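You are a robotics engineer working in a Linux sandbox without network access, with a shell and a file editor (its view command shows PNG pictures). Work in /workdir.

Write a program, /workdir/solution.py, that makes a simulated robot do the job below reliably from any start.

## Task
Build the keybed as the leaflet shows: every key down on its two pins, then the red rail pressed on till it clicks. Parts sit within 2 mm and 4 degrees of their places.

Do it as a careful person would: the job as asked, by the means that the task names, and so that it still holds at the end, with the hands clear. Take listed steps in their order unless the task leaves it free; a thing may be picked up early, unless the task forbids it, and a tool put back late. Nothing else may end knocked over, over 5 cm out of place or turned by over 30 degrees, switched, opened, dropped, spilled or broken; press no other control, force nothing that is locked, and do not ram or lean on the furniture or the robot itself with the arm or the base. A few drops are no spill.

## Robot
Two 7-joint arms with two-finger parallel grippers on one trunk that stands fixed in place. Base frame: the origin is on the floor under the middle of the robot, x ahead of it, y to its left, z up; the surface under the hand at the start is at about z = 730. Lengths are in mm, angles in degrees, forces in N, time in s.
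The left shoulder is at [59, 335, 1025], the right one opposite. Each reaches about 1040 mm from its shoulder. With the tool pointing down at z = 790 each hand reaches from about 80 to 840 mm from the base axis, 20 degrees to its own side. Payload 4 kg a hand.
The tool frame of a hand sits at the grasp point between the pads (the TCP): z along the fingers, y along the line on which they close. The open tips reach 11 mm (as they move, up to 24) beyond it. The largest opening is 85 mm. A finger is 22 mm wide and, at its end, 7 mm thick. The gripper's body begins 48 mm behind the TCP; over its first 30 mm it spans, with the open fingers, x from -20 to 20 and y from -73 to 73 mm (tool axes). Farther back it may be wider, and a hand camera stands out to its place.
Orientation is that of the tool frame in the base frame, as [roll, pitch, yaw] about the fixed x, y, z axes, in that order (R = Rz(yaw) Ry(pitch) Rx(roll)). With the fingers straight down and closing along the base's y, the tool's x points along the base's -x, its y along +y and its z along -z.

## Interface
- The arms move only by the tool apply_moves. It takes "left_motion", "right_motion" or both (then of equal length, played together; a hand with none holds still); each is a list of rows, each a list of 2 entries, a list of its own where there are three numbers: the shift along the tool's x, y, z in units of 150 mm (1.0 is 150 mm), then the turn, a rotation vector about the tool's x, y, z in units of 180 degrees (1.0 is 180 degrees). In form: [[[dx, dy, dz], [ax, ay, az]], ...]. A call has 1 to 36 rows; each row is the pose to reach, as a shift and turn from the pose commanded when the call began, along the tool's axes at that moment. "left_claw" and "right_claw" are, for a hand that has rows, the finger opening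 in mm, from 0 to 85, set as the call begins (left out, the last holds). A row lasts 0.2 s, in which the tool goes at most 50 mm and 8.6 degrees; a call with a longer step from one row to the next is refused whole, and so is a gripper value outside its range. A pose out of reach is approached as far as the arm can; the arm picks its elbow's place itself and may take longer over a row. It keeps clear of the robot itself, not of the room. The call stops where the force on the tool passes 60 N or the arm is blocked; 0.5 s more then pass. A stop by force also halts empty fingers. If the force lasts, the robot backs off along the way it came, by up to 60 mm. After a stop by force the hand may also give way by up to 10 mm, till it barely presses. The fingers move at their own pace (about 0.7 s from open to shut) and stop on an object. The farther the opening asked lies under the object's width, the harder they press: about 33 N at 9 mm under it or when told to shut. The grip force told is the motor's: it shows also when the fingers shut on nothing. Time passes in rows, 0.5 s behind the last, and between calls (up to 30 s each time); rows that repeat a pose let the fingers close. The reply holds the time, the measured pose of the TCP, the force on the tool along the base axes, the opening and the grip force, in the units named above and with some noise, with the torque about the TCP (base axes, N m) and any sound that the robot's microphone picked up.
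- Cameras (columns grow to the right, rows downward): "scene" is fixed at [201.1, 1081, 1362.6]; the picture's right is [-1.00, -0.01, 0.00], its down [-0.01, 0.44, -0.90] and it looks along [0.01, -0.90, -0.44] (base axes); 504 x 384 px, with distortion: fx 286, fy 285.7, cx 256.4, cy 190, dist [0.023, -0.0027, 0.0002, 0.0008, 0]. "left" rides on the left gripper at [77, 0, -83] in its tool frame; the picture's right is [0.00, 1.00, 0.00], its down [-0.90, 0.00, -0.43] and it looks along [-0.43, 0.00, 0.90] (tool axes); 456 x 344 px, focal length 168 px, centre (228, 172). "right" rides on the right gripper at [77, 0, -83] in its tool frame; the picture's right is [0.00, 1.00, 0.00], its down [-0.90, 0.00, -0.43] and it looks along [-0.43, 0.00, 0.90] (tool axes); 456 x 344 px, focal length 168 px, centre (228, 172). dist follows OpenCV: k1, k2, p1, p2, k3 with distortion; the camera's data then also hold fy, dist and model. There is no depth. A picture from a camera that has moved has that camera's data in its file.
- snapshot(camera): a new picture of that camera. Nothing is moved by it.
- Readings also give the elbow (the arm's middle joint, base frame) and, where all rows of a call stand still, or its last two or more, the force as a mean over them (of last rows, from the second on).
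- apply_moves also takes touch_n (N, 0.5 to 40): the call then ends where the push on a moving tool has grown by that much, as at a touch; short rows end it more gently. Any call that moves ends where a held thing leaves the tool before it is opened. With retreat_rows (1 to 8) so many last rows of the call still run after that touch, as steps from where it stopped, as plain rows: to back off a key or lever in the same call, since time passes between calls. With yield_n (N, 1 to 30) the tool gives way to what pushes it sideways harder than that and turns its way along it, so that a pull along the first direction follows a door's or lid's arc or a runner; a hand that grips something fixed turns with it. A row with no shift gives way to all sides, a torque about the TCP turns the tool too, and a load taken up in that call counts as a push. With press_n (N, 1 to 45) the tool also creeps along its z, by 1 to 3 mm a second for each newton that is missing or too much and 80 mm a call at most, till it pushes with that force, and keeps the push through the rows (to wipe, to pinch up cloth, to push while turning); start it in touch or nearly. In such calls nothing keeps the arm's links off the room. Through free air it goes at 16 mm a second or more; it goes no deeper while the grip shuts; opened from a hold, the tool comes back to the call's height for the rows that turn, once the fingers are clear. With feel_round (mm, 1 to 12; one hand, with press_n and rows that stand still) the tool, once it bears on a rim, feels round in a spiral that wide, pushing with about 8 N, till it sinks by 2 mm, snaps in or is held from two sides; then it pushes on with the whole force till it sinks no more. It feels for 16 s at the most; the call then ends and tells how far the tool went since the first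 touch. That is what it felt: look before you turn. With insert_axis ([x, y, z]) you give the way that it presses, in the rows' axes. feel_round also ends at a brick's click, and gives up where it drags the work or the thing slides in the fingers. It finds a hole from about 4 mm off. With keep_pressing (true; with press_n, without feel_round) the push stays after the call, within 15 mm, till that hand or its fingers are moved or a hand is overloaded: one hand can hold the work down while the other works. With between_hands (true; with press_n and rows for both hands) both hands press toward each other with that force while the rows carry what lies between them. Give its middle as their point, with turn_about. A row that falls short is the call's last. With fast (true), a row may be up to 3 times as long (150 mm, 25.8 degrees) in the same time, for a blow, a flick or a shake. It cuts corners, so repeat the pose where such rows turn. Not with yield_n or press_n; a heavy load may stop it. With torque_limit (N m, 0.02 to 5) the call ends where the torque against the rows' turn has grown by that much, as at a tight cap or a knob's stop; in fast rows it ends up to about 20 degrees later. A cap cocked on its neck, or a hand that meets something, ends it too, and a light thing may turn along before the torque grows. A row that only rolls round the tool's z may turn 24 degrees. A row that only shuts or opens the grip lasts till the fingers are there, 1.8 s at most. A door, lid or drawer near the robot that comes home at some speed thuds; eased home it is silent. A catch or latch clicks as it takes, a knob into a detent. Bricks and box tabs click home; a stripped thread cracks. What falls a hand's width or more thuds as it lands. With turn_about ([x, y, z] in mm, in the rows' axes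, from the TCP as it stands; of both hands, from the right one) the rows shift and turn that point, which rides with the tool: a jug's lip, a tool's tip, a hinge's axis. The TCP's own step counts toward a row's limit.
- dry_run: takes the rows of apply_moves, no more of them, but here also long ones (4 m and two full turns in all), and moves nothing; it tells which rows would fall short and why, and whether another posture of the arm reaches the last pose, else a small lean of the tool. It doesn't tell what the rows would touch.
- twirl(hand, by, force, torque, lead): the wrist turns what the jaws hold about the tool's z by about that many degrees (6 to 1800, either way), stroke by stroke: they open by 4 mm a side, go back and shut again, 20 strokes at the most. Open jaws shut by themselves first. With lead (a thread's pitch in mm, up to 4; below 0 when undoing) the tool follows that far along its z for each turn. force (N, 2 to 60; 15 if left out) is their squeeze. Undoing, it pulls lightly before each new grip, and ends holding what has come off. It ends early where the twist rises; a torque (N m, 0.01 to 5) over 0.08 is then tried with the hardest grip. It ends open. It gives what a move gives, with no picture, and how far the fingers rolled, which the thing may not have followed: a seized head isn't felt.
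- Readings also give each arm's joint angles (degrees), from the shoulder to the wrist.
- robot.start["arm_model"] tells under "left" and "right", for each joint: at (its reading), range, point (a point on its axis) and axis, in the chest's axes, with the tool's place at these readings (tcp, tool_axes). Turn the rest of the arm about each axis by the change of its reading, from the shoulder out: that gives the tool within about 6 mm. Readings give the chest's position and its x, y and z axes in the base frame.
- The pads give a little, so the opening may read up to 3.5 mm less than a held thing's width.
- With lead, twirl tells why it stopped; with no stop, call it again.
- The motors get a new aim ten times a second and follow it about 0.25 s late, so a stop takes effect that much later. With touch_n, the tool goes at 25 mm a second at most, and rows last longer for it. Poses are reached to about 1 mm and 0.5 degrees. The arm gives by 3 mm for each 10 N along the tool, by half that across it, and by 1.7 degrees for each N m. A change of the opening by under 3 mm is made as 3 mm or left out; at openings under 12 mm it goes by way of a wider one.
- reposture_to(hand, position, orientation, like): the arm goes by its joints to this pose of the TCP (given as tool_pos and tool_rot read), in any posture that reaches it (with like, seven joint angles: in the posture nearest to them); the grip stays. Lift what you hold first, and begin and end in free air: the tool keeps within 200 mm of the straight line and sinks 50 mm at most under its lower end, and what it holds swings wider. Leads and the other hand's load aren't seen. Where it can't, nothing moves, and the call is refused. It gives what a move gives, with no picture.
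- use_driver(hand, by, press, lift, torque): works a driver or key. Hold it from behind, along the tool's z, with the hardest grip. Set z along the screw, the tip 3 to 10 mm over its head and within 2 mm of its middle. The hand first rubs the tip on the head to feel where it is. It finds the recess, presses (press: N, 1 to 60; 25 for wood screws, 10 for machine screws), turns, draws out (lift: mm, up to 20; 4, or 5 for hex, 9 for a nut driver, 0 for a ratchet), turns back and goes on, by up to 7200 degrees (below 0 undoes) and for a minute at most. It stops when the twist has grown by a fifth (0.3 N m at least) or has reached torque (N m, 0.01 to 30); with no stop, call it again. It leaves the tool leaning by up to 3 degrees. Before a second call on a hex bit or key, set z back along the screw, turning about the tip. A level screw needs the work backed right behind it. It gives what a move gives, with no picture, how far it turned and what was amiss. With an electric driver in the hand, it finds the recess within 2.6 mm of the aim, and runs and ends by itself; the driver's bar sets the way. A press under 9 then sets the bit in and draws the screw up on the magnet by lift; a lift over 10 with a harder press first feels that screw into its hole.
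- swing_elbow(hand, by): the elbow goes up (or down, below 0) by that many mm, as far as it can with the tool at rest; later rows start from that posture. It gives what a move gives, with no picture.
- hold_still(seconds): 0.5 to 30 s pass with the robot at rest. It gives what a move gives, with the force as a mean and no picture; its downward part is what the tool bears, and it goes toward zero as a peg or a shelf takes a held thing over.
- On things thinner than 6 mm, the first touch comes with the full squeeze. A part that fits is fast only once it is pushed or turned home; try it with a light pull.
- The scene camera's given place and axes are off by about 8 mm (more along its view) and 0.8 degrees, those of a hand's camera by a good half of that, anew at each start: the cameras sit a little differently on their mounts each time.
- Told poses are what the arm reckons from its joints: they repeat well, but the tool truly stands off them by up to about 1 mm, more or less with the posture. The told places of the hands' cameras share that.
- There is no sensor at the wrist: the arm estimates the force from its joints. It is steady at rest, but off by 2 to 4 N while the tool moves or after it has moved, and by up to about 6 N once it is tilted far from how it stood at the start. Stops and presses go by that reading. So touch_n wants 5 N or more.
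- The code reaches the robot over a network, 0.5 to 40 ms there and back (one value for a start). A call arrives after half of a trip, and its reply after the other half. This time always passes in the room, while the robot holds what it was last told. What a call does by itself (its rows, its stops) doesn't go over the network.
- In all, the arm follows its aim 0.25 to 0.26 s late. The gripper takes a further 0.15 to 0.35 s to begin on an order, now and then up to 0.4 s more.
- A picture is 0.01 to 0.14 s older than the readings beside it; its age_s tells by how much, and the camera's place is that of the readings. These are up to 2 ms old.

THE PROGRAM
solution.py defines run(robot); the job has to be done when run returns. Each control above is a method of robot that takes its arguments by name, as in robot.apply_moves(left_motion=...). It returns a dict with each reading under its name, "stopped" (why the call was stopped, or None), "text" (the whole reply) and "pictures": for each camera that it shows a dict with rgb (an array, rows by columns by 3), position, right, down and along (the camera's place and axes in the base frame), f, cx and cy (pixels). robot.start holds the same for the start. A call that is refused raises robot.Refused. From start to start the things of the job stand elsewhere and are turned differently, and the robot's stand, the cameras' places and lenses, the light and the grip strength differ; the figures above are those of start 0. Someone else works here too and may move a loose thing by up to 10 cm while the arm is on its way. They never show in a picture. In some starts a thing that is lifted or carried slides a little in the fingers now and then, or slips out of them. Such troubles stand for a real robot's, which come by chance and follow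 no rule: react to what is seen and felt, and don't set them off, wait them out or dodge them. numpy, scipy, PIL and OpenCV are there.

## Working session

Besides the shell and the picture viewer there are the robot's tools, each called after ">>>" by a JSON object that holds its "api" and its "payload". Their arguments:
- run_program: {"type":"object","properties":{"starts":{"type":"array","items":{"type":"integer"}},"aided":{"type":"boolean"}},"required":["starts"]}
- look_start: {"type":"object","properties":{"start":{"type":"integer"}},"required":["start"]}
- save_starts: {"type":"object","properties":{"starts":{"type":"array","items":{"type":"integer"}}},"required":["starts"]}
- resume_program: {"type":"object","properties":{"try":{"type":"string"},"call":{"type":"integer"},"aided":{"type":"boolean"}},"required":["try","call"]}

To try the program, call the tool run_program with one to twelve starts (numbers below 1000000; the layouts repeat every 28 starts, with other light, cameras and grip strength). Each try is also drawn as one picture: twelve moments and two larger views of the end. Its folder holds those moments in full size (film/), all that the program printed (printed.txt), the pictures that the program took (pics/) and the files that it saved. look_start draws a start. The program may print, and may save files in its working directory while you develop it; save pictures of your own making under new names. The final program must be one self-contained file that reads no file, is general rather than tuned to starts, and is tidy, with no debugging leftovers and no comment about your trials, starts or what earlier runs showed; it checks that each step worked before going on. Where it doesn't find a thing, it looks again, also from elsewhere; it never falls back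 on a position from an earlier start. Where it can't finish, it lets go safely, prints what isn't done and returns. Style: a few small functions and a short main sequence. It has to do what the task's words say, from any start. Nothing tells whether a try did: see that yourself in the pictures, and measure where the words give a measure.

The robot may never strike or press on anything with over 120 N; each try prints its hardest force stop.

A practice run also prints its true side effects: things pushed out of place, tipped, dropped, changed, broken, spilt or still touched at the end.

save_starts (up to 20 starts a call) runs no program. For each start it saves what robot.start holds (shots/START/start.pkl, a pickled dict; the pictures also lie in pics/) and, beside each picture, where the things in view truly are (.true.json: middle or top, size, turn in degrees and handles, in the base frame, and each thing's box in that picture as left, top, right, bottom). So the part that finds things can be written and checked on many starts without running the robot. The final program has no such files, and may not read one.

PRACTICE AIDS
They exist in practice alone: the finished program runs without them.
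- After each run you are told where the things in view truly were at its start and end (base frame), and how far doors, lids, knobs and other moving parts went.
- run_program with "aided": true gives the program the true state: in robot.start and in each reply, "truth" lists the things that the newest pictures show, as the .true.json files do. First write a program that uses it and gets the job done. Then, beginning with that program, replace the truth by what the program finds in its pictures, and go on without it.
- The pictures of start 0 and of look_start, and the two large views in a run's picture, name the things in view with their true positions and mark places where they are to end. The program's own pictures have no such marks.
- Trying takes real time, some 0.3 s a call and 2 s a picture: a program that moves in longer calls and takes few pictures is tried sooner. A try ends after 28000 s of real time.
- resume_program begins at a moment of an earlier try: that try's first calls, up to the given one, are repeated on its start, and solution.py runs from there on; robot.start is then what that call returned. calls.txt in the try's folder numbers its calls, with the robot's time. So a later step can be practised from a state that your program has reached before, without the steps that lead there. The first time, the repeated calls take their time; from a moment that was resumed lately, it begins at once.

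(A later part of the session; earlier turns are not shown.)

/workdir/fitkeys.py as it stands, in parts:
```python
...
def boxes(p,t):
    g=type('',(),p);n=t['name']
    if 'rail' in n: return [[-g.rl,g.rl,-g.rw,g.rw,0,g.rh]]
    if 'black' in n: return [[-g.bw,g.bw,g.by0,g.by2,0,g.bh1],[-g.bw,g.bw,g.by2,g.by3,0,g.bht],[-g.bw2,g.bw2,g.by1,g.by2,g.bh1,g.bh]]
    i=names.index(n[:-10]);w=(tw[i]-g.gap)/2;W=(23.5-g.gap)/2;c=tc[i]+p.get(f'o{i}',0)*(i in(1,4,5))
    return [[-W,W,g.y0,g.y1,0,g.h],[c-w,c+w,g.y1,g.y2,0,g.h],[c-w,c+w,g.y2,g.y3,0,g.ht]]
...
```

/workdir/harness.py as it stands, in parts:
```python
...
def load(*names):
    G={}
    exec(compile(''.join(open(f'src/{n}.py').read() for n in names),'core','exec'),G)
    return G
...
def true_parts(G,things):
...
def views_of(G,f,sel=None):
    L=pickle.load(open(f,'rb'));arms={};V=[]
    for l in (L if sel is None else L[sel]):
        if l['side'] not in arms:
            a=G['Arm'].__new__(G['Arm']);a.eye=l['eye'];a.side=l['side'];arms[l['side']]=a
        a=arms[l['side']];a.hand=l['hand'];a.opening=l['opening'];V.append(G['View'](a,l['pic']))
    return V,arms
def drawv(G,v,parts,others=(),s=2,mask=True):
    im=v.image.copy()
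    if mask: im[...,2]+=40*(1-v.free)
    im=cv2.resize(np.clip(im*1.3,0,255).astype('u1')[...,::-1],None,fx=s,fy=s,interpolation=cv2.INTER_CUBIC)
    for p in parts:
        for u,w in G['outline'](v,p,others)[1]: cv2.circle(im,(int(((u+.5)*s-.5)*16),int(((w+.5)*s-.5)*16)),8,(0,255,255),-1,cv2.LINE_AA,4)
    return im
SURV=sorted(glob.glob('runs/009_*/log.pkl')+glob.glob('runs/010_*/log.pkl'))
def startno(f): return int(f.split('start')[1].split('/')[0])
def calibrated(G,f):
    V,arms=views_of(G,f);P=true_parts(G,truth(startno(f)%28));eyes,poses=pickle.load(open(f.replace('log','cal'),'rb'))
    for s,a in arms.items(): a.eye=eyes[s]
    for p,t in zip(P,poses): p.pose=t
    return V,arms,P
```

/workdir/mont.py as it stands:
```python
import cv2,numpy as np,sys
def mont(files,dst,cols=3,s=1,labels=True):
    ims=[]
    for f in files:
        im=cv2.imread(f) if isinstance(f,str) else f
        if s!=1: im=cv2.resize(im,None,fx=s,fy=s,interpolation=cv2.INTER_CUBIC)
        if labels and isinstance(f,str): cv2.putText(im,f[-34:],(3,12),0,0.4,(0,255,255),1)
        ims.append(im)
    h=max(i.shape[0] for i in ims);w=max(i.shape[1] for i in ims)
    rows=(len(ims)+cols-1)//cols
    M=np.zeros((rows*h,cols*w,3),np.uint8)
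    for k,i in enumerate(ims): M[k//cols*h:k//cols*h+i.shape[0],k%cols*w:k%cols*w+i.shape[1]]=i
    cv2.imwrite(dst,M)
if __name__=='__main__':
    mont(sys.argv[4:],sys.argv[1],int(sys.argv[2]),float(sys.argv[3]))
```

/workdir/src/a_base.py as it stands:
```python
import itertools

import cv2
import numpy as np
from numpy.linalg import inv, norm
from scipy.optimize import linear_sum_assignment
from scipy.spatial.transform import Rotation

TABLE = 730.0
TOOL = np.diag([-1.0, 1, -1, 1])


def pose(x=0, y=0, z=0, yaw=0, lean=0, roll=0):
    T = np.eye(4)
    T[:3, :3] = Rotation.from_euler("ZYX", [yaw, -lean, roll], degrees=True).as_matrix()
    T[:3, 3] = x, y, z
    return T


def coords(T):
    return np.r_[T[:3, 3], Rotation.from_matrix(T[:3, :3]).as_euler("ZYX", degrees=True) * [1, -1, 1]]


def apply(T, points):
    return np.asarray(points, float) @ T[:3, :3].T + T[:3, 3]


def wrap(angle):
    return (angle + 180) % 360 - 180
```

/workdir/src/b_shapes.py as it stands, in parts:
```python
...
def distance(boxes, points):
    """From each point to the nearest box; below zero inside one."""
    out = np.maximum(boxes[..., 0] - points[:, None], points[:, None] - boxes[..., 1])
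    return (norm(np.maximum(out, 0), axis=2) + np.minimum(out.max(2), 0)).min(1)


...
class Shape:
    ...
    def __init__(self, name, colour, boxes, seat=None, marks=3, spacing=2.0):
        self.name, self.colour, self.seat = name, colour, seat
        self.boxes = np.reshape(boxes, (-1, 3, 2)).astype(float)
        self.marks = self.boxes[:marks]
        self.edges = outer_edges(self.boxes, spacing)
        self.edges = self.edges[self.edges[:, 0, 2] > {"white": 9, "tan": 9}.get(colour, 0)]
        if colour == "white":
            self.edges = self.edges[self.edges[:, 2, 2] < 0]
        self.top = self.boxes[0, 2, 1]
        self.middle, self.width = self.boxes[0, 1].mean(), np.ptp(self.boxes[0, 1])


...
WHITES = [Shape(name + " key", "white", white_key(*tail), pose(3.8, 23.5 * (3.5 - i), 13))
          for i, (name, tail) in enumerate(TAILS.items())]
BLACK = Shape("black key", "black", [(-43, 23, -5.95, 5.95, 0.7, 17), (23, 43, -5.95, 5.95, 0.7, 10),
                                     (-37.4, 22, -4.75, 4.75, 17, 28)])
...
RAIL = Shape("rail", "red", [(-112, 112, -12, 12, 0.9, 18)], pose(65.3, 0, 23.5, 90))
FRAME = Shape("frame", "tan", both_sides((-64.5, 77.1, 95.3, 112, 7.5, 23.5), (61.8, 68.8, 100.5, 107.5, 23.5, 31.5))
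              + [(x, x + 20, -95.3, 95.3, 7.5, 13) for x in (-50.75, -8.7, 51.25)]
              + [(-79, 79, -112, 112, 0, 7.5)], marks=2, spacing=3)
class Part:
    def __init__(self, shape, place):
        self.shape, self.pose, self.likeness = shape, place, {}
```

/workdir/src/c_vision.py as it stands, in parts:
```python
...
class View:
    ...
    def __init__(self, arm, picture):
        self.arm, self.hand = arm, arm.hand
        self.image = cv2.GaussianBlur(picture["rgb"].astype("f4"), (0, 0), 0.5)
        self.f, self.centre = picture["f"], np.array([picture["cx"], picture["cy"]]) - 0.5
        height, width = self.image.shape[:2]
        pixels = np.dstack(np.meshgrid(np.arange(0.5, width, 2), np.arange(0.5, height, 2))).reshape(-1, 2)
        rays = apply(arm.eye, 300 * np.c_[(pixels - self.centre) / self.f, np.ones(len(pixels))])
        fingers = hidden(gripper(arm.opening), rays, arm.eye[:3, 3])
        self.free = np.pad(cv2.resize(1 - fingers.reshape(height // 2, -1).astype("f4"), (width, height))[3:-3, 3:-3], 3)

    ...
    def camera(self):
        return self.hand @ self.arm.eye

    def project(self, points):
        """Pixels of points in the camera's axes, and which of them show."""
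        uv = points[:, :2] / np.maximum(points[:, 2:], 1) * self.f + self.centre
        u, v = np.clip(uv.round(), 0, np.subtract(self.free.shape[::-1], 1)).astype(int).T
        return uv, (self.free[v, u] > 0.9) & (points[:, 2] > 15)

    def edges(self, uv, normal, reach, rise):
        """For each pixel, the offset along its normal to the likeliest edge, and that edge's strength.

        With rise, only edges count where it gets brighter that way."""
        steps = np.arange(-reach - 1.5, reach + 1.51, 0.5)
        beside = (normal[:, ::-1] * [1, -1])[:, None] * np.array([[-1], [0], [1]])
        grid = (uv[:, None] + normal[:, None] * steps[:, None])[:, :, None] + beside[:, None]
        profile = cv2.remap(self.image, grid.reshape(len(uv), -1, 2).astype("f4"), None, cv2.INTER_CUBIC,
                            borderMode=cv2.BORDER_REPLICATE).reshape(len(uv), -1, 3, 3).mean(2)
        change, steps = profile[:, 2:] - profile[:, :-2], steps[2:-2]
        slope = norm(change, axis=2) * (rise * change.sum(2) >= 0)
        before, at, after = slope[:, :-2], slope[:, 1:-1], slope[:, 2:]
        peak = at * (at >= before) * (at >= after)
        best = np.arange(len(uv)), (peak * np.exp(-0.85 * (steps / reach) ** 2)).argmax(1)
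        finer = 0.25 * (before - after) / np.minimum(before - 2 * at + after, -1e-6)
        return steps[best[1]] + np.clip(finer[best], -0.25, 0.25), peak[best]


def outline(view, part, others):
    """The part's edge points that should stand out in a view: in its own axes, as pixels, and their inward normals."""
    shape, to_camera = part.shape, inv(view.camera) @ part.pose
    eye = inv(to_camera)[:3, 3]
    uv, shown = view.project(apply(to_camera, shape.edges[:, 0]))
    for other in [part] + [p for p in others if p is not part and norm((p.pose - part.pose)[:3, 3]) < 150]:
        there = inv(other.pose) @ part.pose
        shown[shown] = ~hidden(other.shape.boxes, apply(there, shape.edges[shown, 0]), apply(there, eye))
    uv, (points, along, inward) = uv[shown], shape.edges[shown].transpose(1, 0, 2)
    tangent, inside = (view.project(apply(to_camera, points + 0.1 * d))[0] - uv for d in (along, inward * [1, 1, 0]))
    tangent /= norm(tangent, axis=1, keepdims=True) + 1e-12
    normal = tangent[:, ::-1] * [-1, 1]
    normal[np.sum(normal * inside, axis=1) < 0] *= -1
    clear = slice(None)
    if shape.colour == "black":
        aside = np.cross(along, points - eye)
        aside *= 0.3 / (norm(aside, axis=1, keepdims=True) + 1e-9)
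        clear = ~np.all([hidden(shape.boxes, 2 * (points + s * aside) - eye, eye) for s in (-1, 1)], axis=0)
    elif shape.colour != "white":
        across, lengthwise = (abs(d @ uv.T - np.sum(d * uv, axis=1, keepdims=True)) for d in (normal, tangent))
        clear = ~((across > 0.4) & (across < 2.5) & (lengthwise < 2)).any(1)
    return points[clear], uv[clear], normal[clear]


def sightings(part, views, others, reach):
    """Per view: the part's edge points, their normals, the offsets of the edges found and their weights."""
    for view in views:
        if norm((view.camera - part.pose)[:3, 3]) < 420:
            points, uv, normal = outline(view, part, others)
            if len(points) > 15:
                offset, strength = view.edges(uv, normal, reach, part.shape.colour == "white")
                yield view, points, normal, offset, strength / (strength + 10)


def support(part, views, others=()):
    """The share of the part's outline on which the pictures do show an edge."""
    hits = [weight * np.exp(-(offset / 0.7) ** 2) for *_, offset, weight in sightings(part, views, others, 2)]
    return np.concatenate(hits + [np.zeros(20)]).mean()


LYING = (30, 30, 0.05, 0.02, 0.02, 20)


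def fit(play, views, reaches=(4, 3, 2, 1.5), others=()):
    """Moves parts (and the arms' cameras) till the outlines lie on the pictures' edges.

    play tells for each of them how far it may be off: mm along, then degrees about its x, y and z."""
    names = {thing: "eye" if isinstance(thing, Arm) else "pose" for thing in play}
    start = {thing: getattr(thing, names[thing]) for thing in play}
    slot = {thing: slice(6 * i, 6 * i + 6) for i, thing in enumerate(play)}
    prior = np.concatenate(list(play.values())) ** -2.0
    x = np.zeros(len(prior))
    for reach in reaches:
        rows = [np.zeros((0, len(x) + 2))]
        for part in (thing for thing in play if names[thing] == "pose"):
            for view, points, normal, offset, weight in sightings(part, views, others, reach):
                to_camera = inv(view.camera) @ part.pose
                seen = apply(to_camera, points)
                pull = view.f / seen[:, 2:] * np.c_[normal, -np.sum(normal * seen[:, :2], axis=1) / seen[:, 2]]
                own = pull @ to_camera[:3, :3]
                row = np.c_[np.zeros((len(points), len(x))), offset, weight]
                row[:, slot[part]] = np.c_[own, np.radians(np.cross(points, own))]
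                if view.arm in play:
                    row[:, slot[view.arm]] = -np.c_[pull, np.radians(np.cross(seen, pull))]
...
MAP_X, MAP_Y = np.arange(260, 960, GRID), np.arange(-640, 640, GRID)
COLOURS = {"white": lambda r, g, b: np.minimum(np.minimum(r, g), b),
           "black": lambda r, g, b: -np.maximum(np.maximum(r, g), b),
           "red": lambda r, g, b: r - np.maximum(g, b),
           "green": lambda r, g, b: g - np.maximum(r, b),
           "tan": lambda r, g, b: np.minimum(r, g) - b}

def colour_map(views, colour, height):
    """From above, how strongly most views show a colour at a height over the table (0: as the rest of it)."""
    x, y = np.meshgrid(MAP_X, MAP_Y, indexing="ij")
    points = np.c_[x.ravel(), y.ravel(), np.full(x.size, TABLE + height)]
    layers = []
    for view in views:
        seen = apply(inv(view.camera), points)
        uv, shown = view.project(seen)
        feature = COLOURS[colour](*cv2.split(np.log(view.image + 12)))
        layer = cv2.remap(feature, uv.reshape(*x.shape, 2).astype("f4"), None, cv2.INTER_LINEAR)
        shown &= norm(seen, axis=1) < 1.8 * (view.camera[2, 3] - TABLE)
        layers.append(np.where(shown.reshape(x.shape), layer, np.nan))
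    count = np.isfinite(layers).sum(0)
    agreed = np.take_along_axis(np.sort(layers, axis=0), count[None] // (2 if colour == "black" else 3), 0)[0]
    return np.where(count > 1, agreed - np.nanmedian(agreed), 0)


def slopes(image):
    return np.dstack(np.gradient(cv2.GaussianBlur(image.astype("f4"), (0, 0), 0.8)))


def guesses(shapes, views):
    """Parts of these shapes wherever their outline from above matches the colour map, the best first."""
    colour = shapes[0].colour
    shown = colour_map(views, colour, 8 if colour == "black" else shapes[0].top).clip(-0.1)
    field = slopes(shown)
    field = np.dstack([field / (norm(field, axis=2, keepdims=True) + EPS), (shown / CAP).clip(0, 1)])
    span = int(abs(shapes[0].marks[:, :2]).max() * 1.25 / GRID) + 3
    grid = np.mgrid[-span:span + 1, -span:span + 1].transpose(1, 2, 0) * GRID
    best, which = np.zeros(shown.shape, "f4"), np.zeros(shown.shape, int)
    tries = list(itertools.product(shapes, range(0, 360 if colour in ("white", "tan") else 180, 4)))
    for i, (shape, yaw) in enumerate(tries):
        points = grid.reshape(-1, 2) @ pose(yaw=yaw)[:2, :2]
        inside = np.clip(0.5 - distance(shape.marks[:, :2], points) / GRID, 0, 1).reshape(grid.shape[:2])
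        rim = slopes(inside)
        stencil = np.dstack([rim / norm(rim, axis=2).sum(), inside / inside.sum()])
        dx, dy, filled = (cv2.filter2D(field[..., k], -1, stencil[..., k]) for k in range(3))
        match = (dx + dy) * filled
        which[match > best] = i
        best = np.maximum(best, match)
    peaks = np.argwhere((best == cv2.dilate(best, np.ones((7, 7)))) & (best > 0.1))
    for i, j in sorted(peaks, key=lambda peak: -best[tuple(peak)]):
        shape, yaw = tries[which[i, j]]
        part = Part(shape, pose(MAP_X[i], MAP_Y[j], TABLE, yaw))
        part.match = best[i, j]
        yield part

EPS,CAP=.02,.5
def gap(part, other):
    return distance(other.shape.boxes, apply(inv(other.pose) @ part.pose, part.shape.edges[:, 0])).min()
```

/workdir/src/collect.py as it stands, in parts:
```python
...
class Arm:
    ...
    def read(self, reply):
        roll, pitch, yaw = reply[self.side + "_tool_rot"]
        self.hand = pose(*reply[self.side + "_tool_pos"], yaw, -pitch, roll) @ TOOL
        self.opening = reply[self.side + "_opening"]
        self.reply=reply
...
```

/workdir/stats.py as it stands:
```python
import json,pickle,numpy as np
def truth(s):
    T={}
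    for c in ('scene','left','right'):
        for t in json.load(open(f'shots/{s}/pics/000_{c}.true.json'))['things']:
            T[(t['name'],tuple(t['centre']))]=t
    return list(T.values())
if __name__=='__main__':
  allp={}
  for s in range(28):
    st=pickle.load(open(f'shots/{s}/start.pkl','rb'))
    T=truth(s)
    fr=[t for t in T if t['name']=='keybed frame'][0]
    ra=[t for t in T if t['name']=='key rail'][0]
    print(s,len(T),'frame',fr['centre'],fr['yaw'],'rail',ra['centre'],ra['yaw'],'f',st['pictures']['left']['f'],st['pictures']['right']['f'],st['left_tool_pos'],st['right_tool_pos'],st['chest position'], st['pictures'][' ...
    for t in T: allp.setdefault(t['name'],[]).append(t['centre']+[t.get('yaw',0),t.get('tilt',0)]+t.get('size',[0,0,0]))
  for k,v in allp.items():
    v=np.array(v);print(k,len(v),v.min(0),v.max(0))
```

View /workdir/v/a.png

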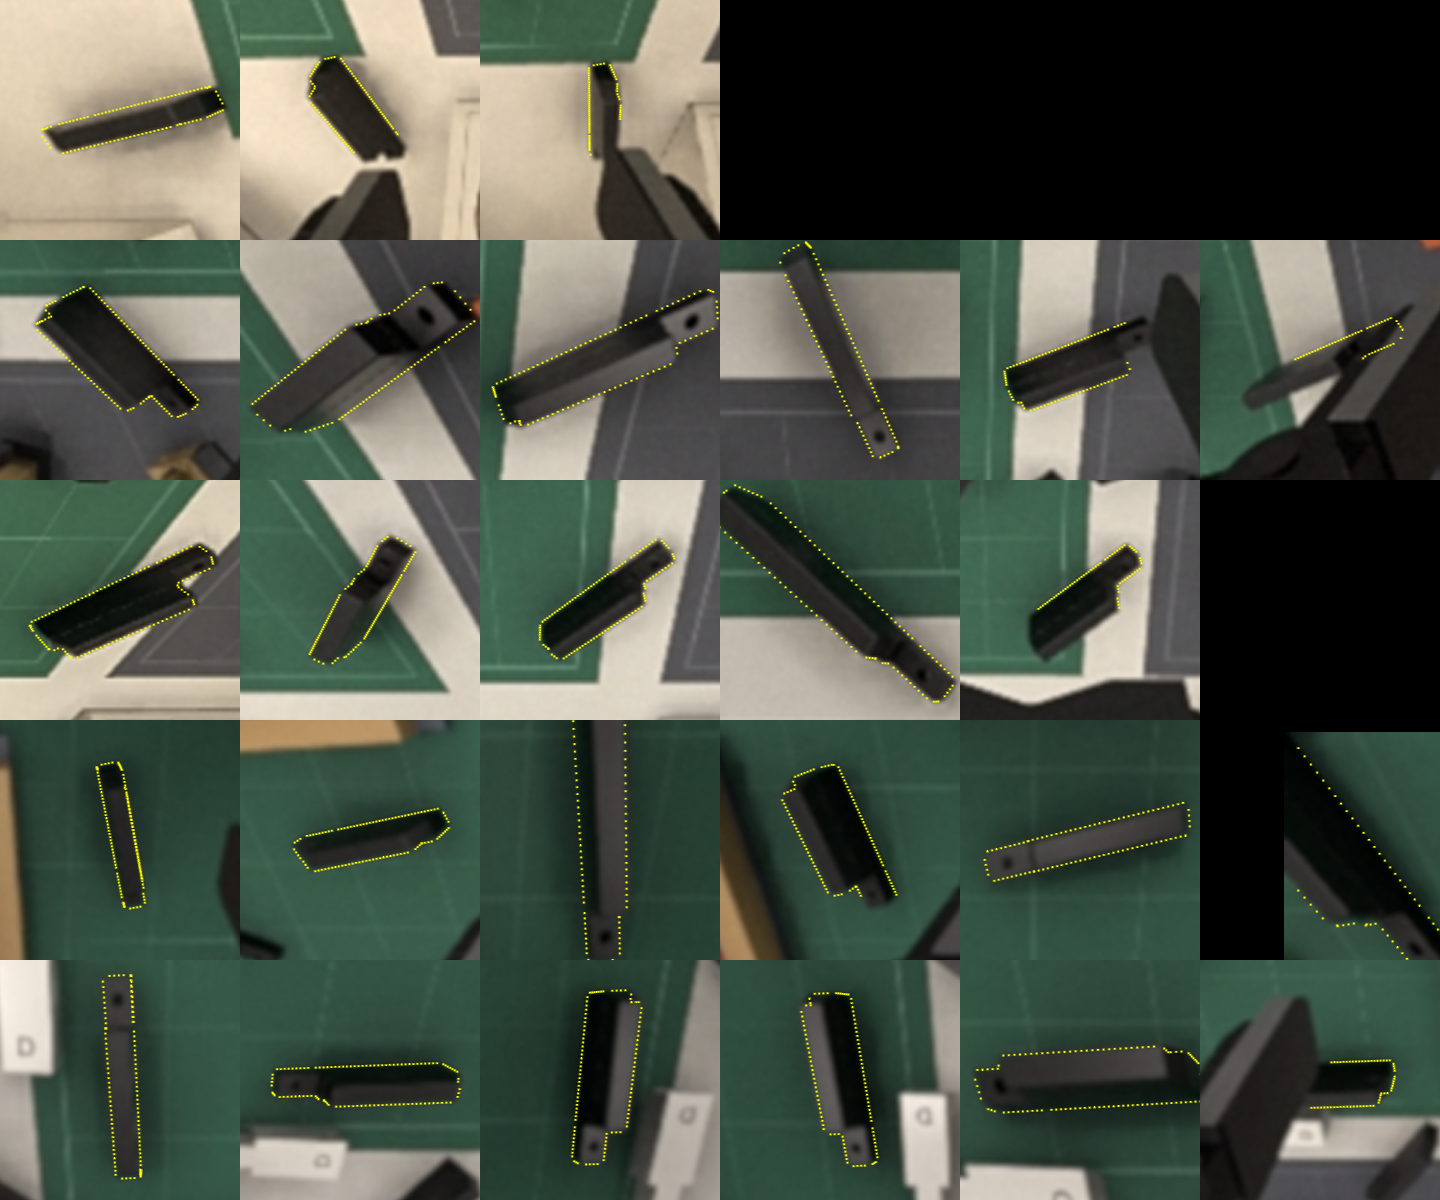

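```bash
cd /workdir && python3 - <<'EOF'
s=open('src/c_vision.py').read()
s=s.replace("+ EPS), (shown / CAP).clip(0, 1)])","+ 0.03), (2 * shown).clip(0, 1)])").replace("\nEPS,CAP=.02,.5\n","\n\n")
s=s.replace('''        part = Part(shape, pose(MAP_X[i], MAP_Y[j], TABLE, yaw))
        part.match = best[i, j]
        yield part
''','''        yield Part(shape, pose(MAP_X[i], MAP_Y[j], TABLE, yaw))
''')
s=s.replace("and that edge's strength.","and a weight for that edge.")
s=s.replace("return steps[best[1]] + np.clip(finer[best], -0.25, 0.25), peak[best]","return steps[best[1]] + finer[best].clip(-0.25, 0.25), peak[best] / (peak[best] + 2 + 0.06 * profile.mean((1, 2)))")
a=s.index('def sightings');b=s.index('LYING =')
s=s[:a]+'''def sightings(part, views, others, reach):
    """Per view: the part's edge points and directions, their normals, the offsets to the edges found and weights."""
    for view in views:
        if norm((view.camera - part.pose)[:3, 3]) < 450:
            points, along, uv, normal = outline(view, part, others)
            if len(points) > 15:
                yield view, points, along, normal, *view.edges(uv, normal, reach, part.shape.colour == "white")


def support(part, views, others=()):
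    """The share of the part's outline on which the pictures do show an edge; ends count as much as sides."""
    hits, counts = np.zeros(2), np.array([6.0, 1.5]) * len(views)
    for _, _, along, _, offset, weight in sightings(part, views, others, 2):
        hits += np.bincount(along[:, 0] == 0, weight * np.exp(-(offset / 0.7) ** 2), 2)
        counts += np.bincount(along[:, 0] == 0, minlength=2)
    return np.mean(hits / counts)


'''+s[b:]
s=s.replace("return points[clear], uv[clear], normal[clear]","return points[clear], along[clear], uv[clear], normal[clear]").replace("for view, points, normal, offset, weight in sightings","for view, points, _, normal, offset, weight in sightings")
s=s.replace("in its own axes, as pixels, and their inward normals.","in its own axes, their directions, pixels and normals.")
a=s.index('def gap(')
s=s[:a]+'''def gap(part, other):
    if norm((part.pose - other.pose)[:2, 3]) > part.shape.radius + other.shape.radius + 30:
        return 30
    points = apply(inv(other.pose) @ part.pose, part.shape.footprint)
    return distance(other.shape.boxes[:, :2], points[:, :2]).min()


def apart(parts, count, taken=()):
    """The first parts that overlap neither each other nor the taken ones."""
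    kept = []
    for part in parts:
        if len(kept) == count:
            break
        if all(gap(part, other) > -1 for other in [*taken, *kept]):
            kept.append(part)
    return kept


def best_fit(options, views, others, play=LYING, reaches=(4, 3, 2, 1.5)):
    for part in options:
        fit({part: play}, views, reaches, others)
        part.support = support(part, views, others)
    return max(options, key=lambda part: part.support)


def search(wanted, views, others):
    """Finds parts of the wanted shapes, which are all of one colour."""
    kinds = list(dict.fromkeys(wanted))
    stencils = [WHITES[i] for i in (0, 1, 2, 7)] if kinds[0] in WHITES else kinds
    clear = (guess for guess in guesses(stencils, views) if all(gap(guess, other) > -1 for other in others))
    fitted = [best_fit([Part(guess.shape, guess.pose @ pose(yaw=yaw)) for yaw in (0, 180)], views, others)
              for guess in itertools.islice(clear, {"white": 25, "black": 30}.get(kinds[0].colour, 3))]
    places = apart(sorted(fitted, key=lambda part: -part.support), len(wanted) + 1, others)
    table = [{kind: best_fit([Part(kind, place.pose)], views, others, reaches=(3, 2, 1.5)) for kind in kinds}
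             for place in places]
    scores = np.reshape([row[shape].support for row in table for shape in wanted], (-1, len(wanted)))
    search.scores = scores
    found = [table[i][wanted[j]] for i, j in zip(*linear_sum_assignment(scores, maximize=True))]
    return [part for part in found if part.support > 0.2]
'''
open('src/c_vision.py','w').write(s)
s=open('src/b_shapes.py').read()
s=s.replace('''        self.top = self.boxes[0, 2, 1]
''','''        grid = np.mgrid[-114:115:3, -114:115:3, 5:6].reshape(3, -1).T
        self.footprint = np.vstack([grid[distance(self.boxes, grid) < 0], self.edges[:, 0]])
        self.radius, self.top = norm(self.footprint[:, :2], axis=1).max(), self.boxes[0, 2, 1]
''').replace("self.shape, self.pose, self.likeness = shape, place, {}","self.shape, self.pose, self.support = shape, place, 0")
open('src/b_shapes.py','w').write(s)
s=open('harness.py').read().replace("G['outline'](v,p,others)[1]","G['outline'](v,p,others)[2]");open('harness.py','w').write(s)
EOF
cat > t7.py <<'EOF'
from harness import *
G=load('a_base','b_shapes','stub','c_vision');globals().update(G)
for f in SURV[int(sys.argv[1])::2]:
    V,arms=views_of(G,f);P=true_parts(G,truth(startno(f)%28));t=time.time()
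    rough=[]
    for shapes,n in (([FRAME],1),([RAIL],1),([WHITES[i] for i in (0,1,2,7)],6),([BLACK],3)): rough+=apart(guesses(shapes,V),n,rough)
    EYE={a:(4,4,4,.6,.6,.6) for a in arms.values()}
    fit({**{p:LYING for p in rough},**EYE},V,(8,6,5,4,3,2,2),rough);t1=time.time()
    found=[];line=''
    for w in ([FRAME],[RAIL],WHITES,[BLACK]*5):
        found+=search(w,V,found);sc=G['search'].scores
        if w is WHITES:
            i=dict(zip(*linear_sum_assignment(sc,maximize=True)[::-1]));line+=' C3F %.3f EB %.3f'%(sc[i[0],0]+sc[i[3],3]-sc[i[0],3]-sc[i[3],0],sc[i[2],2]+sc[i[6],6]-sc[i[2],6]-sc[i[6],2])
        line+=' '+str((sc.max(1)*100).astype(int))
    fit({**{p:LYING for p in found},**EYE},V,(3,2,1.5),found)
    bad=[p.shape.name for p in P if not any(q.shape is p.shape and norm((p.pose-q.pose)[:2,3])<3 and abs(wrap((coords(p.pose)[3]-coords(q.pose)[3])*(1+(p.shape is RAIL))))<4 for q in found)]
    print(startno(f),f'{t1-t:.0f}+{time.time()-t1:.0f}s',line,bad,flush=True)
EOF
export OMP_NUM_THREADS=1 OPENBLAS_NUM_THREADS=1; python3 t7.py 0 & python3 t7.py 1; wait
```

```text
29 18+24s  [61] [63] C3F 0.162 EB 0.042 [69 68 62 69 46 39 37 42 18] [44 32 32 28 27 26] ['black key', 'black key']
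28 18+25s  [55] [62] C3F 0.036 EB 0.061 [67 70 61 61 59 60 68 58 18] [56 47 44 44 41 26] []
33 19+25s  [56] [44] C3F 0.004 EB 0.007 [63 59 59 56 54 52 50 50 15] [52 51 43 42 30 30] ['black key', 'E key', 'B key']
30 20+25s  [67] [63] C3F 0.058 EB 0.051 [73 71 70 73 66 64 65 69 19] [55 54 53 51 50 29] []
38 19+25s  [70] [61] C3F 0.072 EB 0.055 [73 71 69 68 64 69 71 69 21] [60 59 58 52 52 33] []
37 18+25s  [64] [62] C3F 0.060 EB 0.049 [72 71 70 68 65 65 72 55 15] [52 50 48 48 46 27] []
42 20+25s  [63] [61] C3F 0.039 EB 0.040 [70 68 69 73 51 47 70 21 17] [59 45 39 39 28 27] ['A key', 'black key']
39 19+25s  [68] [70] C3F 0.070 EB 0.062 [70 70 67 66 69 69 72 69 17] [60 53 51 51 36 22] ['black key']
44 19+26s  [62] [58] C3F 0.047 EB 0.076 [71 67 66 65 67 69 59 48 19] [54 46 42 41 40 30] []
46 19+26s  [66] [64] C3F 0.063 EB 0.038 [74 70 69 69 68 71 70 63 18] [60 56 52 51 49 31] []
52 18+24s  [66] [66] C3F 0.057 EB 0.051 [74 73 69 70 68 69 66 74 17] [57 56 50 49 48 30] []
49 18+26s  [58] [57 15] C3F 0.056 EB 0.045 [69 68 67 64 66 65 67 64 17] [58 57 53 50 49 29] []
55 19+26s  [68] [65] C3F 0.036 EB 0.053 [70 71 66 69 73 62 48 63 17] [55 49 47 46 28 27] ['black key']
```

```bash
cd /workdir && cat > t8.py <<'EOF'
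from harness import *
G=load('a_base','b_shapes','stub','c_vision');globals().update(G)
for s in map(int,sys.argv[1:]):
    f=[f for f in SURV if startno(f)==s][0];eyes,poses=pickle.load(open(f.replace('log','cal'),'rb'))
    V,arms=views_of(G,f);P=true_parts(G,truth(startno(f)%28))
    rough=[]
    for shapes,n in (([FRAME],1),([RAIL],1),([WHITES[i] for i in (0,1,2,7)],6),([BLACK],3)): rough+=apart(guesses(shapes,V),n,rough)
    def show():
      for r in rough:
        p=min(P,key=lambda p:norm((p.pose-r.pose)[:2,3]));print('  ',r.shape.name[:5],p.shape.name[:5],coords(p.pose)[:2],coords(inv(p.pose)@r.pose)[[0,1,3]].round(),round(support(r,V),2))
    EYE={a:(4,4,4,.6,.6,.6) for a in arms.values()}
    fit({**{p:LYING for p in rough},**EYE},V,(8,6,5,4,3,2,2),rough);show()
    print(s,[coords(inv(eyes[k])@a.eye).round(1) for k,a in arms.items()])
    V,arms,P=calibrated(G,f);O=[p for p in P if p.shape is not BLACK]
    gs=list(itertools.islice((g for g in guesses([BLACK],V) if all(gap(g,o)>-1 for o in O)),30))
    for p in P:
        if p.shape is BLACK:
            for i,g in enumerate(gs):
                if norm((p.pose-g.pose)[:2,3])<20:
                    d=coords(inv(p.pose)@g.pose)[[0,1,3]].round();b=best_fit([Part(BLACK,g.pose@pose(yaw=y)) for y in (0,180)],V,O)
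                    print('   black',i,d,coords(inv(p.pose)@b.pose)[[0,1,3]].round(),round(b.support,2))
EOF
export OMP_NUM_THREADS=1 OPENBLAS_NUM_THREADS=1; python3 t8.py 42 > a.txt & python3 t8.py 55 39 | grep -E "black [0-9]|^[0-9]"; wait; cat a.txt
```

```text
55 [array([-0.3,  0. , -0. ,  0. , -0. , -0. ]), array([-0.1, -0. ,  0. , -0. , -0. , -0. ])]
   black 4 [-0.  7.  1.] [-1. 10.  1.] 0.21
   black 2 [ -0.   2. 180.] [ 0.  0. -0.] 0.55
   black 8 [ 2.  4. -1.] [-1. -0.  0.] 0.49
   black 13 [-14.   4.  11.] [ -16.    3. -167.] 0.17
   black 6 [-0.  2.  2.] [-0. -0.  0.] 0.48
   black 3 [1. 1. 2.] [ 1. -0.  0.] 0.48
39 [array([-0. , -0.1,  0. , -0. , -0. , -0. ]), array([ 0.4,  0. ,  0. , -0. ,  0. ,  0. ])]
   black 1 [-3.  2. -1.] [-0.  0. -0.] 0.52
   black 2 [-1.  2. -0.] [-0.  0. -0.] 0.61
   black 4 [ 2.  1. -2.] [-0. -0. -0.] 0.54
   black 14 [-19.   0.   2.] [-20.   0. 180.] 0.34
   black 3 [-1.  2. -1.] [-0. -0.  0.] 0.51
   frame frame [663. -46.] [ 0. -1. -0.] 0.63
   rail rail [ 629. -350.] [-0. -1.  1.] 0.61
   E key C4 ke [529.  88.] [-0.  2.  0.] 0.39
   C3 ke black [ 434. -369.] [-229.  123.  165.] 0.12
   C4 ke black [600. 206.] [  6.  37. 153.] 0.14
   C4 ke black [600. 206.] [ 219.   68. -114.] 0.17
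   D key black [ 434. -369.] [ 71.  57. 168.] 0.16
   D key B key [ 459. -162.] [-95.   9. -96.] 0.17
   black black [ 434. -369.] [ 1.  0. -1.] 0.59
   black D key [ 615. -234.] [235. -54.  88.] 0.19
   black black [600. 206.] [-0.  2.  1.] 0.4
42 [array([-3. ,  0.9, -5.5,  0.4, -1. , -0.2]), array([-0.3, -0.2, -0.5,  0.1, -0. , -0.1])]
   black 2 [-0.  2. -1.] [-0.  0. -0.] 0.58
   black 0 [ 2. -1. -2.] [ 0.  0. -0.] 0.59
   black 9 [ 6.  5. -6.] [-0.  0.  0.] 0.63
   black 17 [-11.   3.  10.] [-15.  -0. 180.] 0.39
   black 5 [-2. -2. -1.] [ 0.  0. -0.] 0.64
   black 1 [  -0.    1. -176.] [-0. -0. -0.] 0.64
```

```bash
cd /workdir && python3 - <<'EOF'
s=open('src/a_base.py').read()
s=s.replace("import linear_sum_assignment","import linear_sum_assignment, minimize");open('src/a_base.py','w').write(s)
s=open('src/c_vision.py').read()
s=s.replace('''        self.f, self.centre =''','''        soft = cv2.GaussianBlur(self.image, (0, 0), 0.8)
        self.slope = np.stack(np.gradient(soft, axis=(1, 0)), axis=3) / (2 + 0.06 * soft.mean(2))[..., None, None]
        self.f, self.centre =''')
s=s.replace('''        uv = points[:, :2] / np.maximum(points[:, 2:], 1) * self.f + self.centre
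        u, v = np.clip(uv.round(), 0, np.subtract(self.free.shape[::-1], 1)).astype(int).T
        return uv, (self.free[v, u] > 0.9) & (points[:, 2] > 15)
''','''        uv = points[..., :2] / np.maximum(points[..., 2:], 1) * self.f + self.centre
        return uv, (self.at(self.free, uv) > 0.9) & (points[..., 2] > 15)

    @staticmethod
    def at(image, uv):
        return image[(uv[..., 1] + 0.5).astype(int).clip(0, image.shape[0] - 1),
                     (uv[..., 0] + 0.5).astype(int).clip(0, image.shape[1] - 1)]
''')
a=s.index('def sightings');b=s.index('def support')
s=s[:a]+'''def sightings(part, views, others):
    for view in views:
        if norm((view.camera - part.pose)[:3, 3]) < 450:
            seen = outline(view, part, others)
            if len(seen[0]) > 15:
                yield view, *seen


def scan(part, views, others, moves):
    """Moves the part by that one of the moves which lays most of its outline on edges."""
    score = np.zeros(len(moves))
    for view, points, along, _, normal in sightings(part, views, others):
        use = (along[:, 0] == 0) | (np.arange(len(points)) % 2 == 0)
        to_camera = inv(view.camera) @ part.pose @ moves
        uv, shown = view.project(points[use] @ to_camera[:, :3, :3].transpose(0, 2, 1) + to_camera[:, None, :3, 3])
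        change = np.einsum("mncd,nd->mnc", view.at(view.slope, uv), normal[use].astype("f4"))
        strength = norm(change, axis=2) * ((change.sum(2) > 0) | (part.shape.colour != "white"))
        score += np.where(shown, strength / (strength + 1.5), 0.2).sum(1)
    part.pose = part.pose @ moves[np.argmax((score + 1) * (1 - 0.002 * norm(moves[:, :3, 3], axis=1)))]


'''+s[b:]
s=s.replace('''    for _, _, along, _, offset, weight in sightings(part, views, others, 2):
''','''    for view, _, along, uv, normal in sightings(part, views, others):
        offset, weight = view.edges(uv, normal, 2, part.shape.colour == "white")
''')
s=s.replace('''            for view, points, _, normal, offset, weight in sightings(part, views, others, reach):
''','''            for view, points, _, uv, normal in sightings(part, views, others):
                offset, weight = view.edges(uv, normal, reach, part.shape.colour == "white")
''')
s=s.replace("def fit(play, views, reaches=(4, 3, 2, 1.5), others=()):","def fit(play, views, others, reaches=(2.5, 2, 1.5)):")
s=s.replace("LYING = (30, 30, 0.05, 0.02, 0.02, 20)\n","""LYING = (30, 30, 0.05, 0.02, 0.02, 20)
NEARBY = np.array([pose(x, y, 0, yaw) for x in np.arange(-20, 21, 2.5) for y in range(-8, 9, 2) for yaw in range(-12, 13, 3)])
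""")
a=s.index('def colour_map');b=s.index('def slopes')
s=s[:a]+'''def from_above(views, colour, height, xs=MAP_X, ys=MAP_Y):
    """Each view's strength of a colour, laid on a level grid at a height over the table."""
    points = np.dstack(np.meshgrid(xs, ys, TABLE + height, indexing="ij"))
    layers = []
    for view in views:
        seen = apply(inv(view.camera), points)
        uv, shown = view.project(seen)
        rgb = cv2.remap(view.image, uv.astype("f4"), None, cv2.INTER_LINEAR)
        shown &= norm(seen, axis=2) < 1.8 * (view.camera[2, 3] - TABLE)
        layers.append(np.where(shown, COLOURS[colour](*cv2.split(np.log(rgb + 12))), np.nan))
    return np.array(layers)


def colour_map(views, colour, height):
    """From above, how much more than elsewhere most views show a colour."""
    layers = np.sort(from_above(views, colour, height), axis=0)
    count = np.isfinite(layers).sum(0)
    agreed = np.take_along_axis(layers, count[None] // (2 if colour == "black" else 3), 0)[0]
    return np.where(count > 1, agreed - np.nanmedian(agreed), 0)


def align(arm, views):
    """Shifts a camera on its mount till its pictures agree on the table top."""
    told = arm.eye

    def mismatch(shift):
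        arm.eye = told @ pose(*shift)
        layers = from_above(views, "white", 3, np.arange(400, 770, 5), arm.sign * np.arange(-100, 550, 5))
        return np.nanmean(np.minimum(abs(layers[:, None] - layers), 0.6))

    mismatch(minimize(mismatch, np.zeros(3), method="Nelder-Mead",
                      options={"initial_simplex": 5 * np.eye(4, 3) - 1, "xatol": 0.3, "fatol": 1}).x)


'''+s[b:]
a=s.index('def best_fit');b=s.index('def search')
s=s[:a]+'''def refine(part, views, others, moves=NEARBY, play=LYING):
    scan(part, views, others, moves)
    fit({part: play}, views, others)
    part.support = support(part, views, others)
    return part


'''+s[b:]
s=s.replace('''    fitted = [best_fit([Part(guess.shape, guess.pose @ pose(yaw=yaw)) for yaw in (0, 180)], views, others)
              for guess in itertools.islice(clear, {"white": 25, "black": 30}.get(kinds[0].colour, 3))]
''','''    fitted = [refine(Part(guess.shape, guess.pose @ pose(yaw=yaw)), views, others) for yaw in (0, 180)
              for guess in clear]
''').replace('''    clear = (guess for guess in guesses(stencils, views) if all(gap(guess, other) > -1 for other in others))
''','''    clear = (guess for guess in guesses(stencils, views) if all(gap(guess, other) > -1 for other in others))
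    clear = list(itertools.islice(clear, 3 if kinds[0] in (FRAME, RAIL) else 25))
''').replace('''{kind: best_fit([Part(kind, place.pose)], views, others, reaches=(3, 2, 1.5)) for kind in kinds}
             for place in places]''','''{kind: refine(Part(kind, place.pose), views, others, pose()[None]) for kind in kinds} for place in places]''')
open('src/c_vision.py','w').write(s)
s=open('harness.py').read().replace("a.side=l['side'];","a.side=l['side'];a.sign=1 if a.side=='left' else -1;");open('harness.py','w').write(s)
EOF
cat > t7.py <<'EOF'
from harness import *
G=load('a_base','b_shapes','stub','c_vision');globals().update(G)
for f in SURV[int(sys.argv[1])::2]:
    V,arms=views_of(G,f);P=true_parts(G,truth(startno(f)%28));t=time.time();eyes,poses=pickle.load(open(f.replace('log','cal'),'rb'))
    for a in arms.values(): align(a,[v for v in V if v.arm is a])
    line=str([coords(inv(eyes[k])@a.eye)[:3].round(1).tolist() for k,a in arms.items()])
    rough=[]
    for shapes,n in (([FRAME],1),([RAIL],1),([WHITES[i] for i in (0,1,2,7)],8),([BLACK],3)): rough+=apart(guesses(shapes,V),n,rough)
    EYE={a:(4,4,4,.6,.6,.6) for a in arms.values()}
    fit({**{p:LYING for p in rough},**EYE},V,rough,(5,4,3,2,2));t1=time.time()
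    line+=str([float(norm(coords(inv(eyes[k])@a.eye)[:3]).round(1)) for k,a in arms.items()])
    found=[]
    for w in ([FRAME],[RAIL],WHITES,[BLACK]*5):
        found+=search(w,V,found);sc=G['search'].scores
        if len(w)>1: line+=' '+str((sc.max(1)*100).astype(int))
    fit({**{p:LYING for p in found},**EYE},V,found)
    bad=[p.shape.name for p in P if not any(q.shape is p.shape and norm((p.pose-q.pose)[:2,3])<3 and abs(wrap((coords(p.pose)[3]-coords(q.pose)[3])*(1+(p.shape is RAIL))))<4 for q in found)]
    print(startno(f),f'{t1-t:.0f}+{time.time()-t1:.0f}s',line,bad,flush=True)
EOF
export OMP_NUM_THREADS=1 OPENBLAS_NUM_THREADS=1; python3 t7.py 0 & python3 t7.py 1; wait
```

```text
29 20+33s [[3.3, 0.4, 0.3], [2.2, -4.9, 4.7]][0.9, 0.3] [68 67 66 60 58 67 57 51 20] [49 45 43 38 37 30] ['C3 key', 'F key']
28 20+34s [[-1.8, -0.2, -0.3], [1.4, -1.4, 3.9]][0.2, 0.1] [67 70 62 61 60 60 68 57 12] [56 47 44 44 40 23] []
30 20+33s [[-1.2, 1.8, -2.5], [0.3, -4.8, 11.9]][0.1, 0.4] [72 71 71 73 67 64 64 69 19] [54 53 53 52 50 28] []
33 20+35s [[3.2, 1.2, -1.0], [-3.0, -7.6, 5.9]][0.3, 0.3] [64 59 59 56 53 52 50 50 15] [53 51 46 44 41 30] []
38 19+33s [[0.3, 0.8, -1.4], [-2.3, -1.9, 8.2]][0.1, 0.2] [73 71 69 68 68 71 69 70 19] [60 60 58 52 51 28] []
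37 20+33s [[1.0, -2.5, -2.3], [2.2, -2.2, 4.5]][0.2, 0.4] [72 70 70 68 66 65 72 57 15] [52 51 50 47 47 24] []
42 19+31s [[-0.9, 1.9, -1.4], [-0.8, -4.7, 8.8]][0.1, 0.2] [75 73 73 71 73 74 67 71 21] [64 64 63 58 58 35] []
39 19+34s [[1.1, -0.4, 1.6], [-0.2, -0.1, -1.7]][0.3, 0.1] [71 69 68 66 71 69 73 69 18] [60 53 52 51 43 26] []
46 19+32s [[0.1, -1.0, -2.4], [-0.3, 0.8, 1.5]][0.1, 0.2] [74 70 69 69 69 71 63 70 15] [60 56 52 51 50 30] []
44 19+33s [[1.9, -2.1, -1.4], [-2.9, -4.1, 10.8]][0.6, 5.3] [61 52 47 47 39 34 30 18 16] [43 41 41 39 29 27] ['black key', 'G key', 'rail']
52 19+32s [[-0.5, 3.2, -0.7], [1.7, -3.2, 5.8]][0.1, 0.1] [74 73 70 72 68 67 69 74 16] [57 56 51 49 48 30] []
49 19+34s [[-0.8, -1.5, 0.1], [1.6, 1.4, -0.5]][0.5, 0.1] [68 68 67 66 66 66 66 65 16] [57 57 52 51 49 30] []
55 20+35s [[-1.8, 2.5, -2.3], [1.1, -2.9, 6.0]][0.9, 0.3] [69 68 72 70 61 72 56 60 17] [55 49 46 46 43 28] []
```

```bash
cd /workdir && python3 - <<'EOF'
s=open('src/a_base.py').read()
s=s.replace("import linear_sum_assignment, minimize","import linear_sum_assignment");open('src/a_base.py','w').write(s)
s=open('src/c_vision.py').read()
a=s.index('def from_above');b=s.index('def slopes')
s=s[:a]+'''def colour_map(views, colour, height):
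    """From above, how much more than elsewhere most views show a colour at a height over the table."""
    points = np.dstack(np.meshgrid(MAP_X, MAP_Y, TABLE + height, indexing="ij"))
    layers = []
    for view in views:
        seen = apply(inv(view.camera), points)
        uv, shown = view.project(seen)
        rgb = cv2.remap(view.image, uv.astype("f4"), None, cv2.INTER_LINEAR)
        shown &= norm(seen, axis=2) < 1.8 * (view.camera[2, 3] - TABLE)
        layers.append(np.where(shown, COLOURS[colour](*cv2.split(np.log(rgb + 12))), np.nan))
    count = np.isfinite(layers).sum(0)
    middle = np.take_along_axis(np.sort(layers, axis=0), (count[None] - (colour != "black")) // 2, 0)[0]
    return np.where(count > 1, middle - np.nanmedian(middle), np.nan)


'''+s[b:]
s=s.replace("field = np.dstack([field / (norm(field, axis=2, keepdims=True) + 0.03), (2 * shown).clip(0, 1)])","field = np.nan_to_num(np.dstack([field / (norm(field, axis=2, keepdims=True) + 0.03), (2 * shown).clip(0, 1)]))")
s=s.replace("shapes[0].top).clip(-0.1)","shapes[0].top).clip(-0.2)")
open('src/c_vision.py','w').write(s)
s=open('t7.py').read()
s=s.replace("    for a in arms.values(): align(a,[v for v in V if v.arm is a])\n","").replace("line=str([coords(inv(eyes[k])@a.eye)[:3].round(1).tolist() for k,a in arms.items()])","line=''").replace("(5,4,3,2,2)","(8,6,5,4,3,2,2)")
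s=s.replace("    EYE=","    line+=''.join('*' if any(p.shape.colour==r.shape.colour and norm((p.pose-r.pose)[:2,3])<14 for p in P) else '-' for r in rough)\n    EYE=")
open('t7.py','w').write(s)
EOF
export OMP_NUM_THREADS=1 OPENBLAS_NUM_THREADS=1; python3 t7.py 0 & python3 t7.py 1; wait
```

```text
29 19+34s *****-*-*---*[2.3, 0.1] [69 68 68 58 57 69 48 54 16] [49 44 44 37 36 30] []
28 19+35s *********-***[0.1, 0.1] [68 70 68 62 61 59 59 57 16] [56 47 44 44 41 25] []
33 19+35s *************[0.3, 0.7] [65 60 58 57 54 52 50 50 17] [52 51 47 44 41 30] ['E key', 'B key']
30 19+34s *********-***[0.2, 0.1] [73 71 74 66 65 63 69 73 20] [55 54 53 52 50 29] []
37 19+34s *********-***[0.5, 0.1] [72 71 71 67 68 65 72 56 14] [52 50 50 47 46 24] []
38 19+36s -***********-[0.1, 0.2] [73 72 69 68 68 71 70 69 19] [60 60 58 53 52 33] []
42 20+33s -***----*-*-*[0.1, 0.2] [75 72 72 71 73 74 66 72 17] [64 63 63 58 58 31] []
39 19+34s ******-*--**-[0.1, 0.2] [70 70 68 66 70 69 72 69 18] [61 53 51 51 44 21] []
44 19+34s *********-***[0.1, 0.1] [71 67 67 64 69 59 48 65 17] [54 46 42 41 40 27] []
46 19+34s *************[0.2, 0.3] [74 69 69 68 68 71 62 71 17] [60 56 52 51 50 28] []
52 19+33s *******-*-***[0.1, 0.3] [73 73 70 68 71 74 67 70 17] [57 57 51 49 48 29] []
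49 20+35s *************[0.2, 0.1] [68 67 67 67 66 66 65 66 17] [57 57 52 50 49 29] []
55 19+37s -*******--**-[0.3, 0.1] [70 71 66 69 63 74 62 48 16] [55 49 47 46 41 28] []
```

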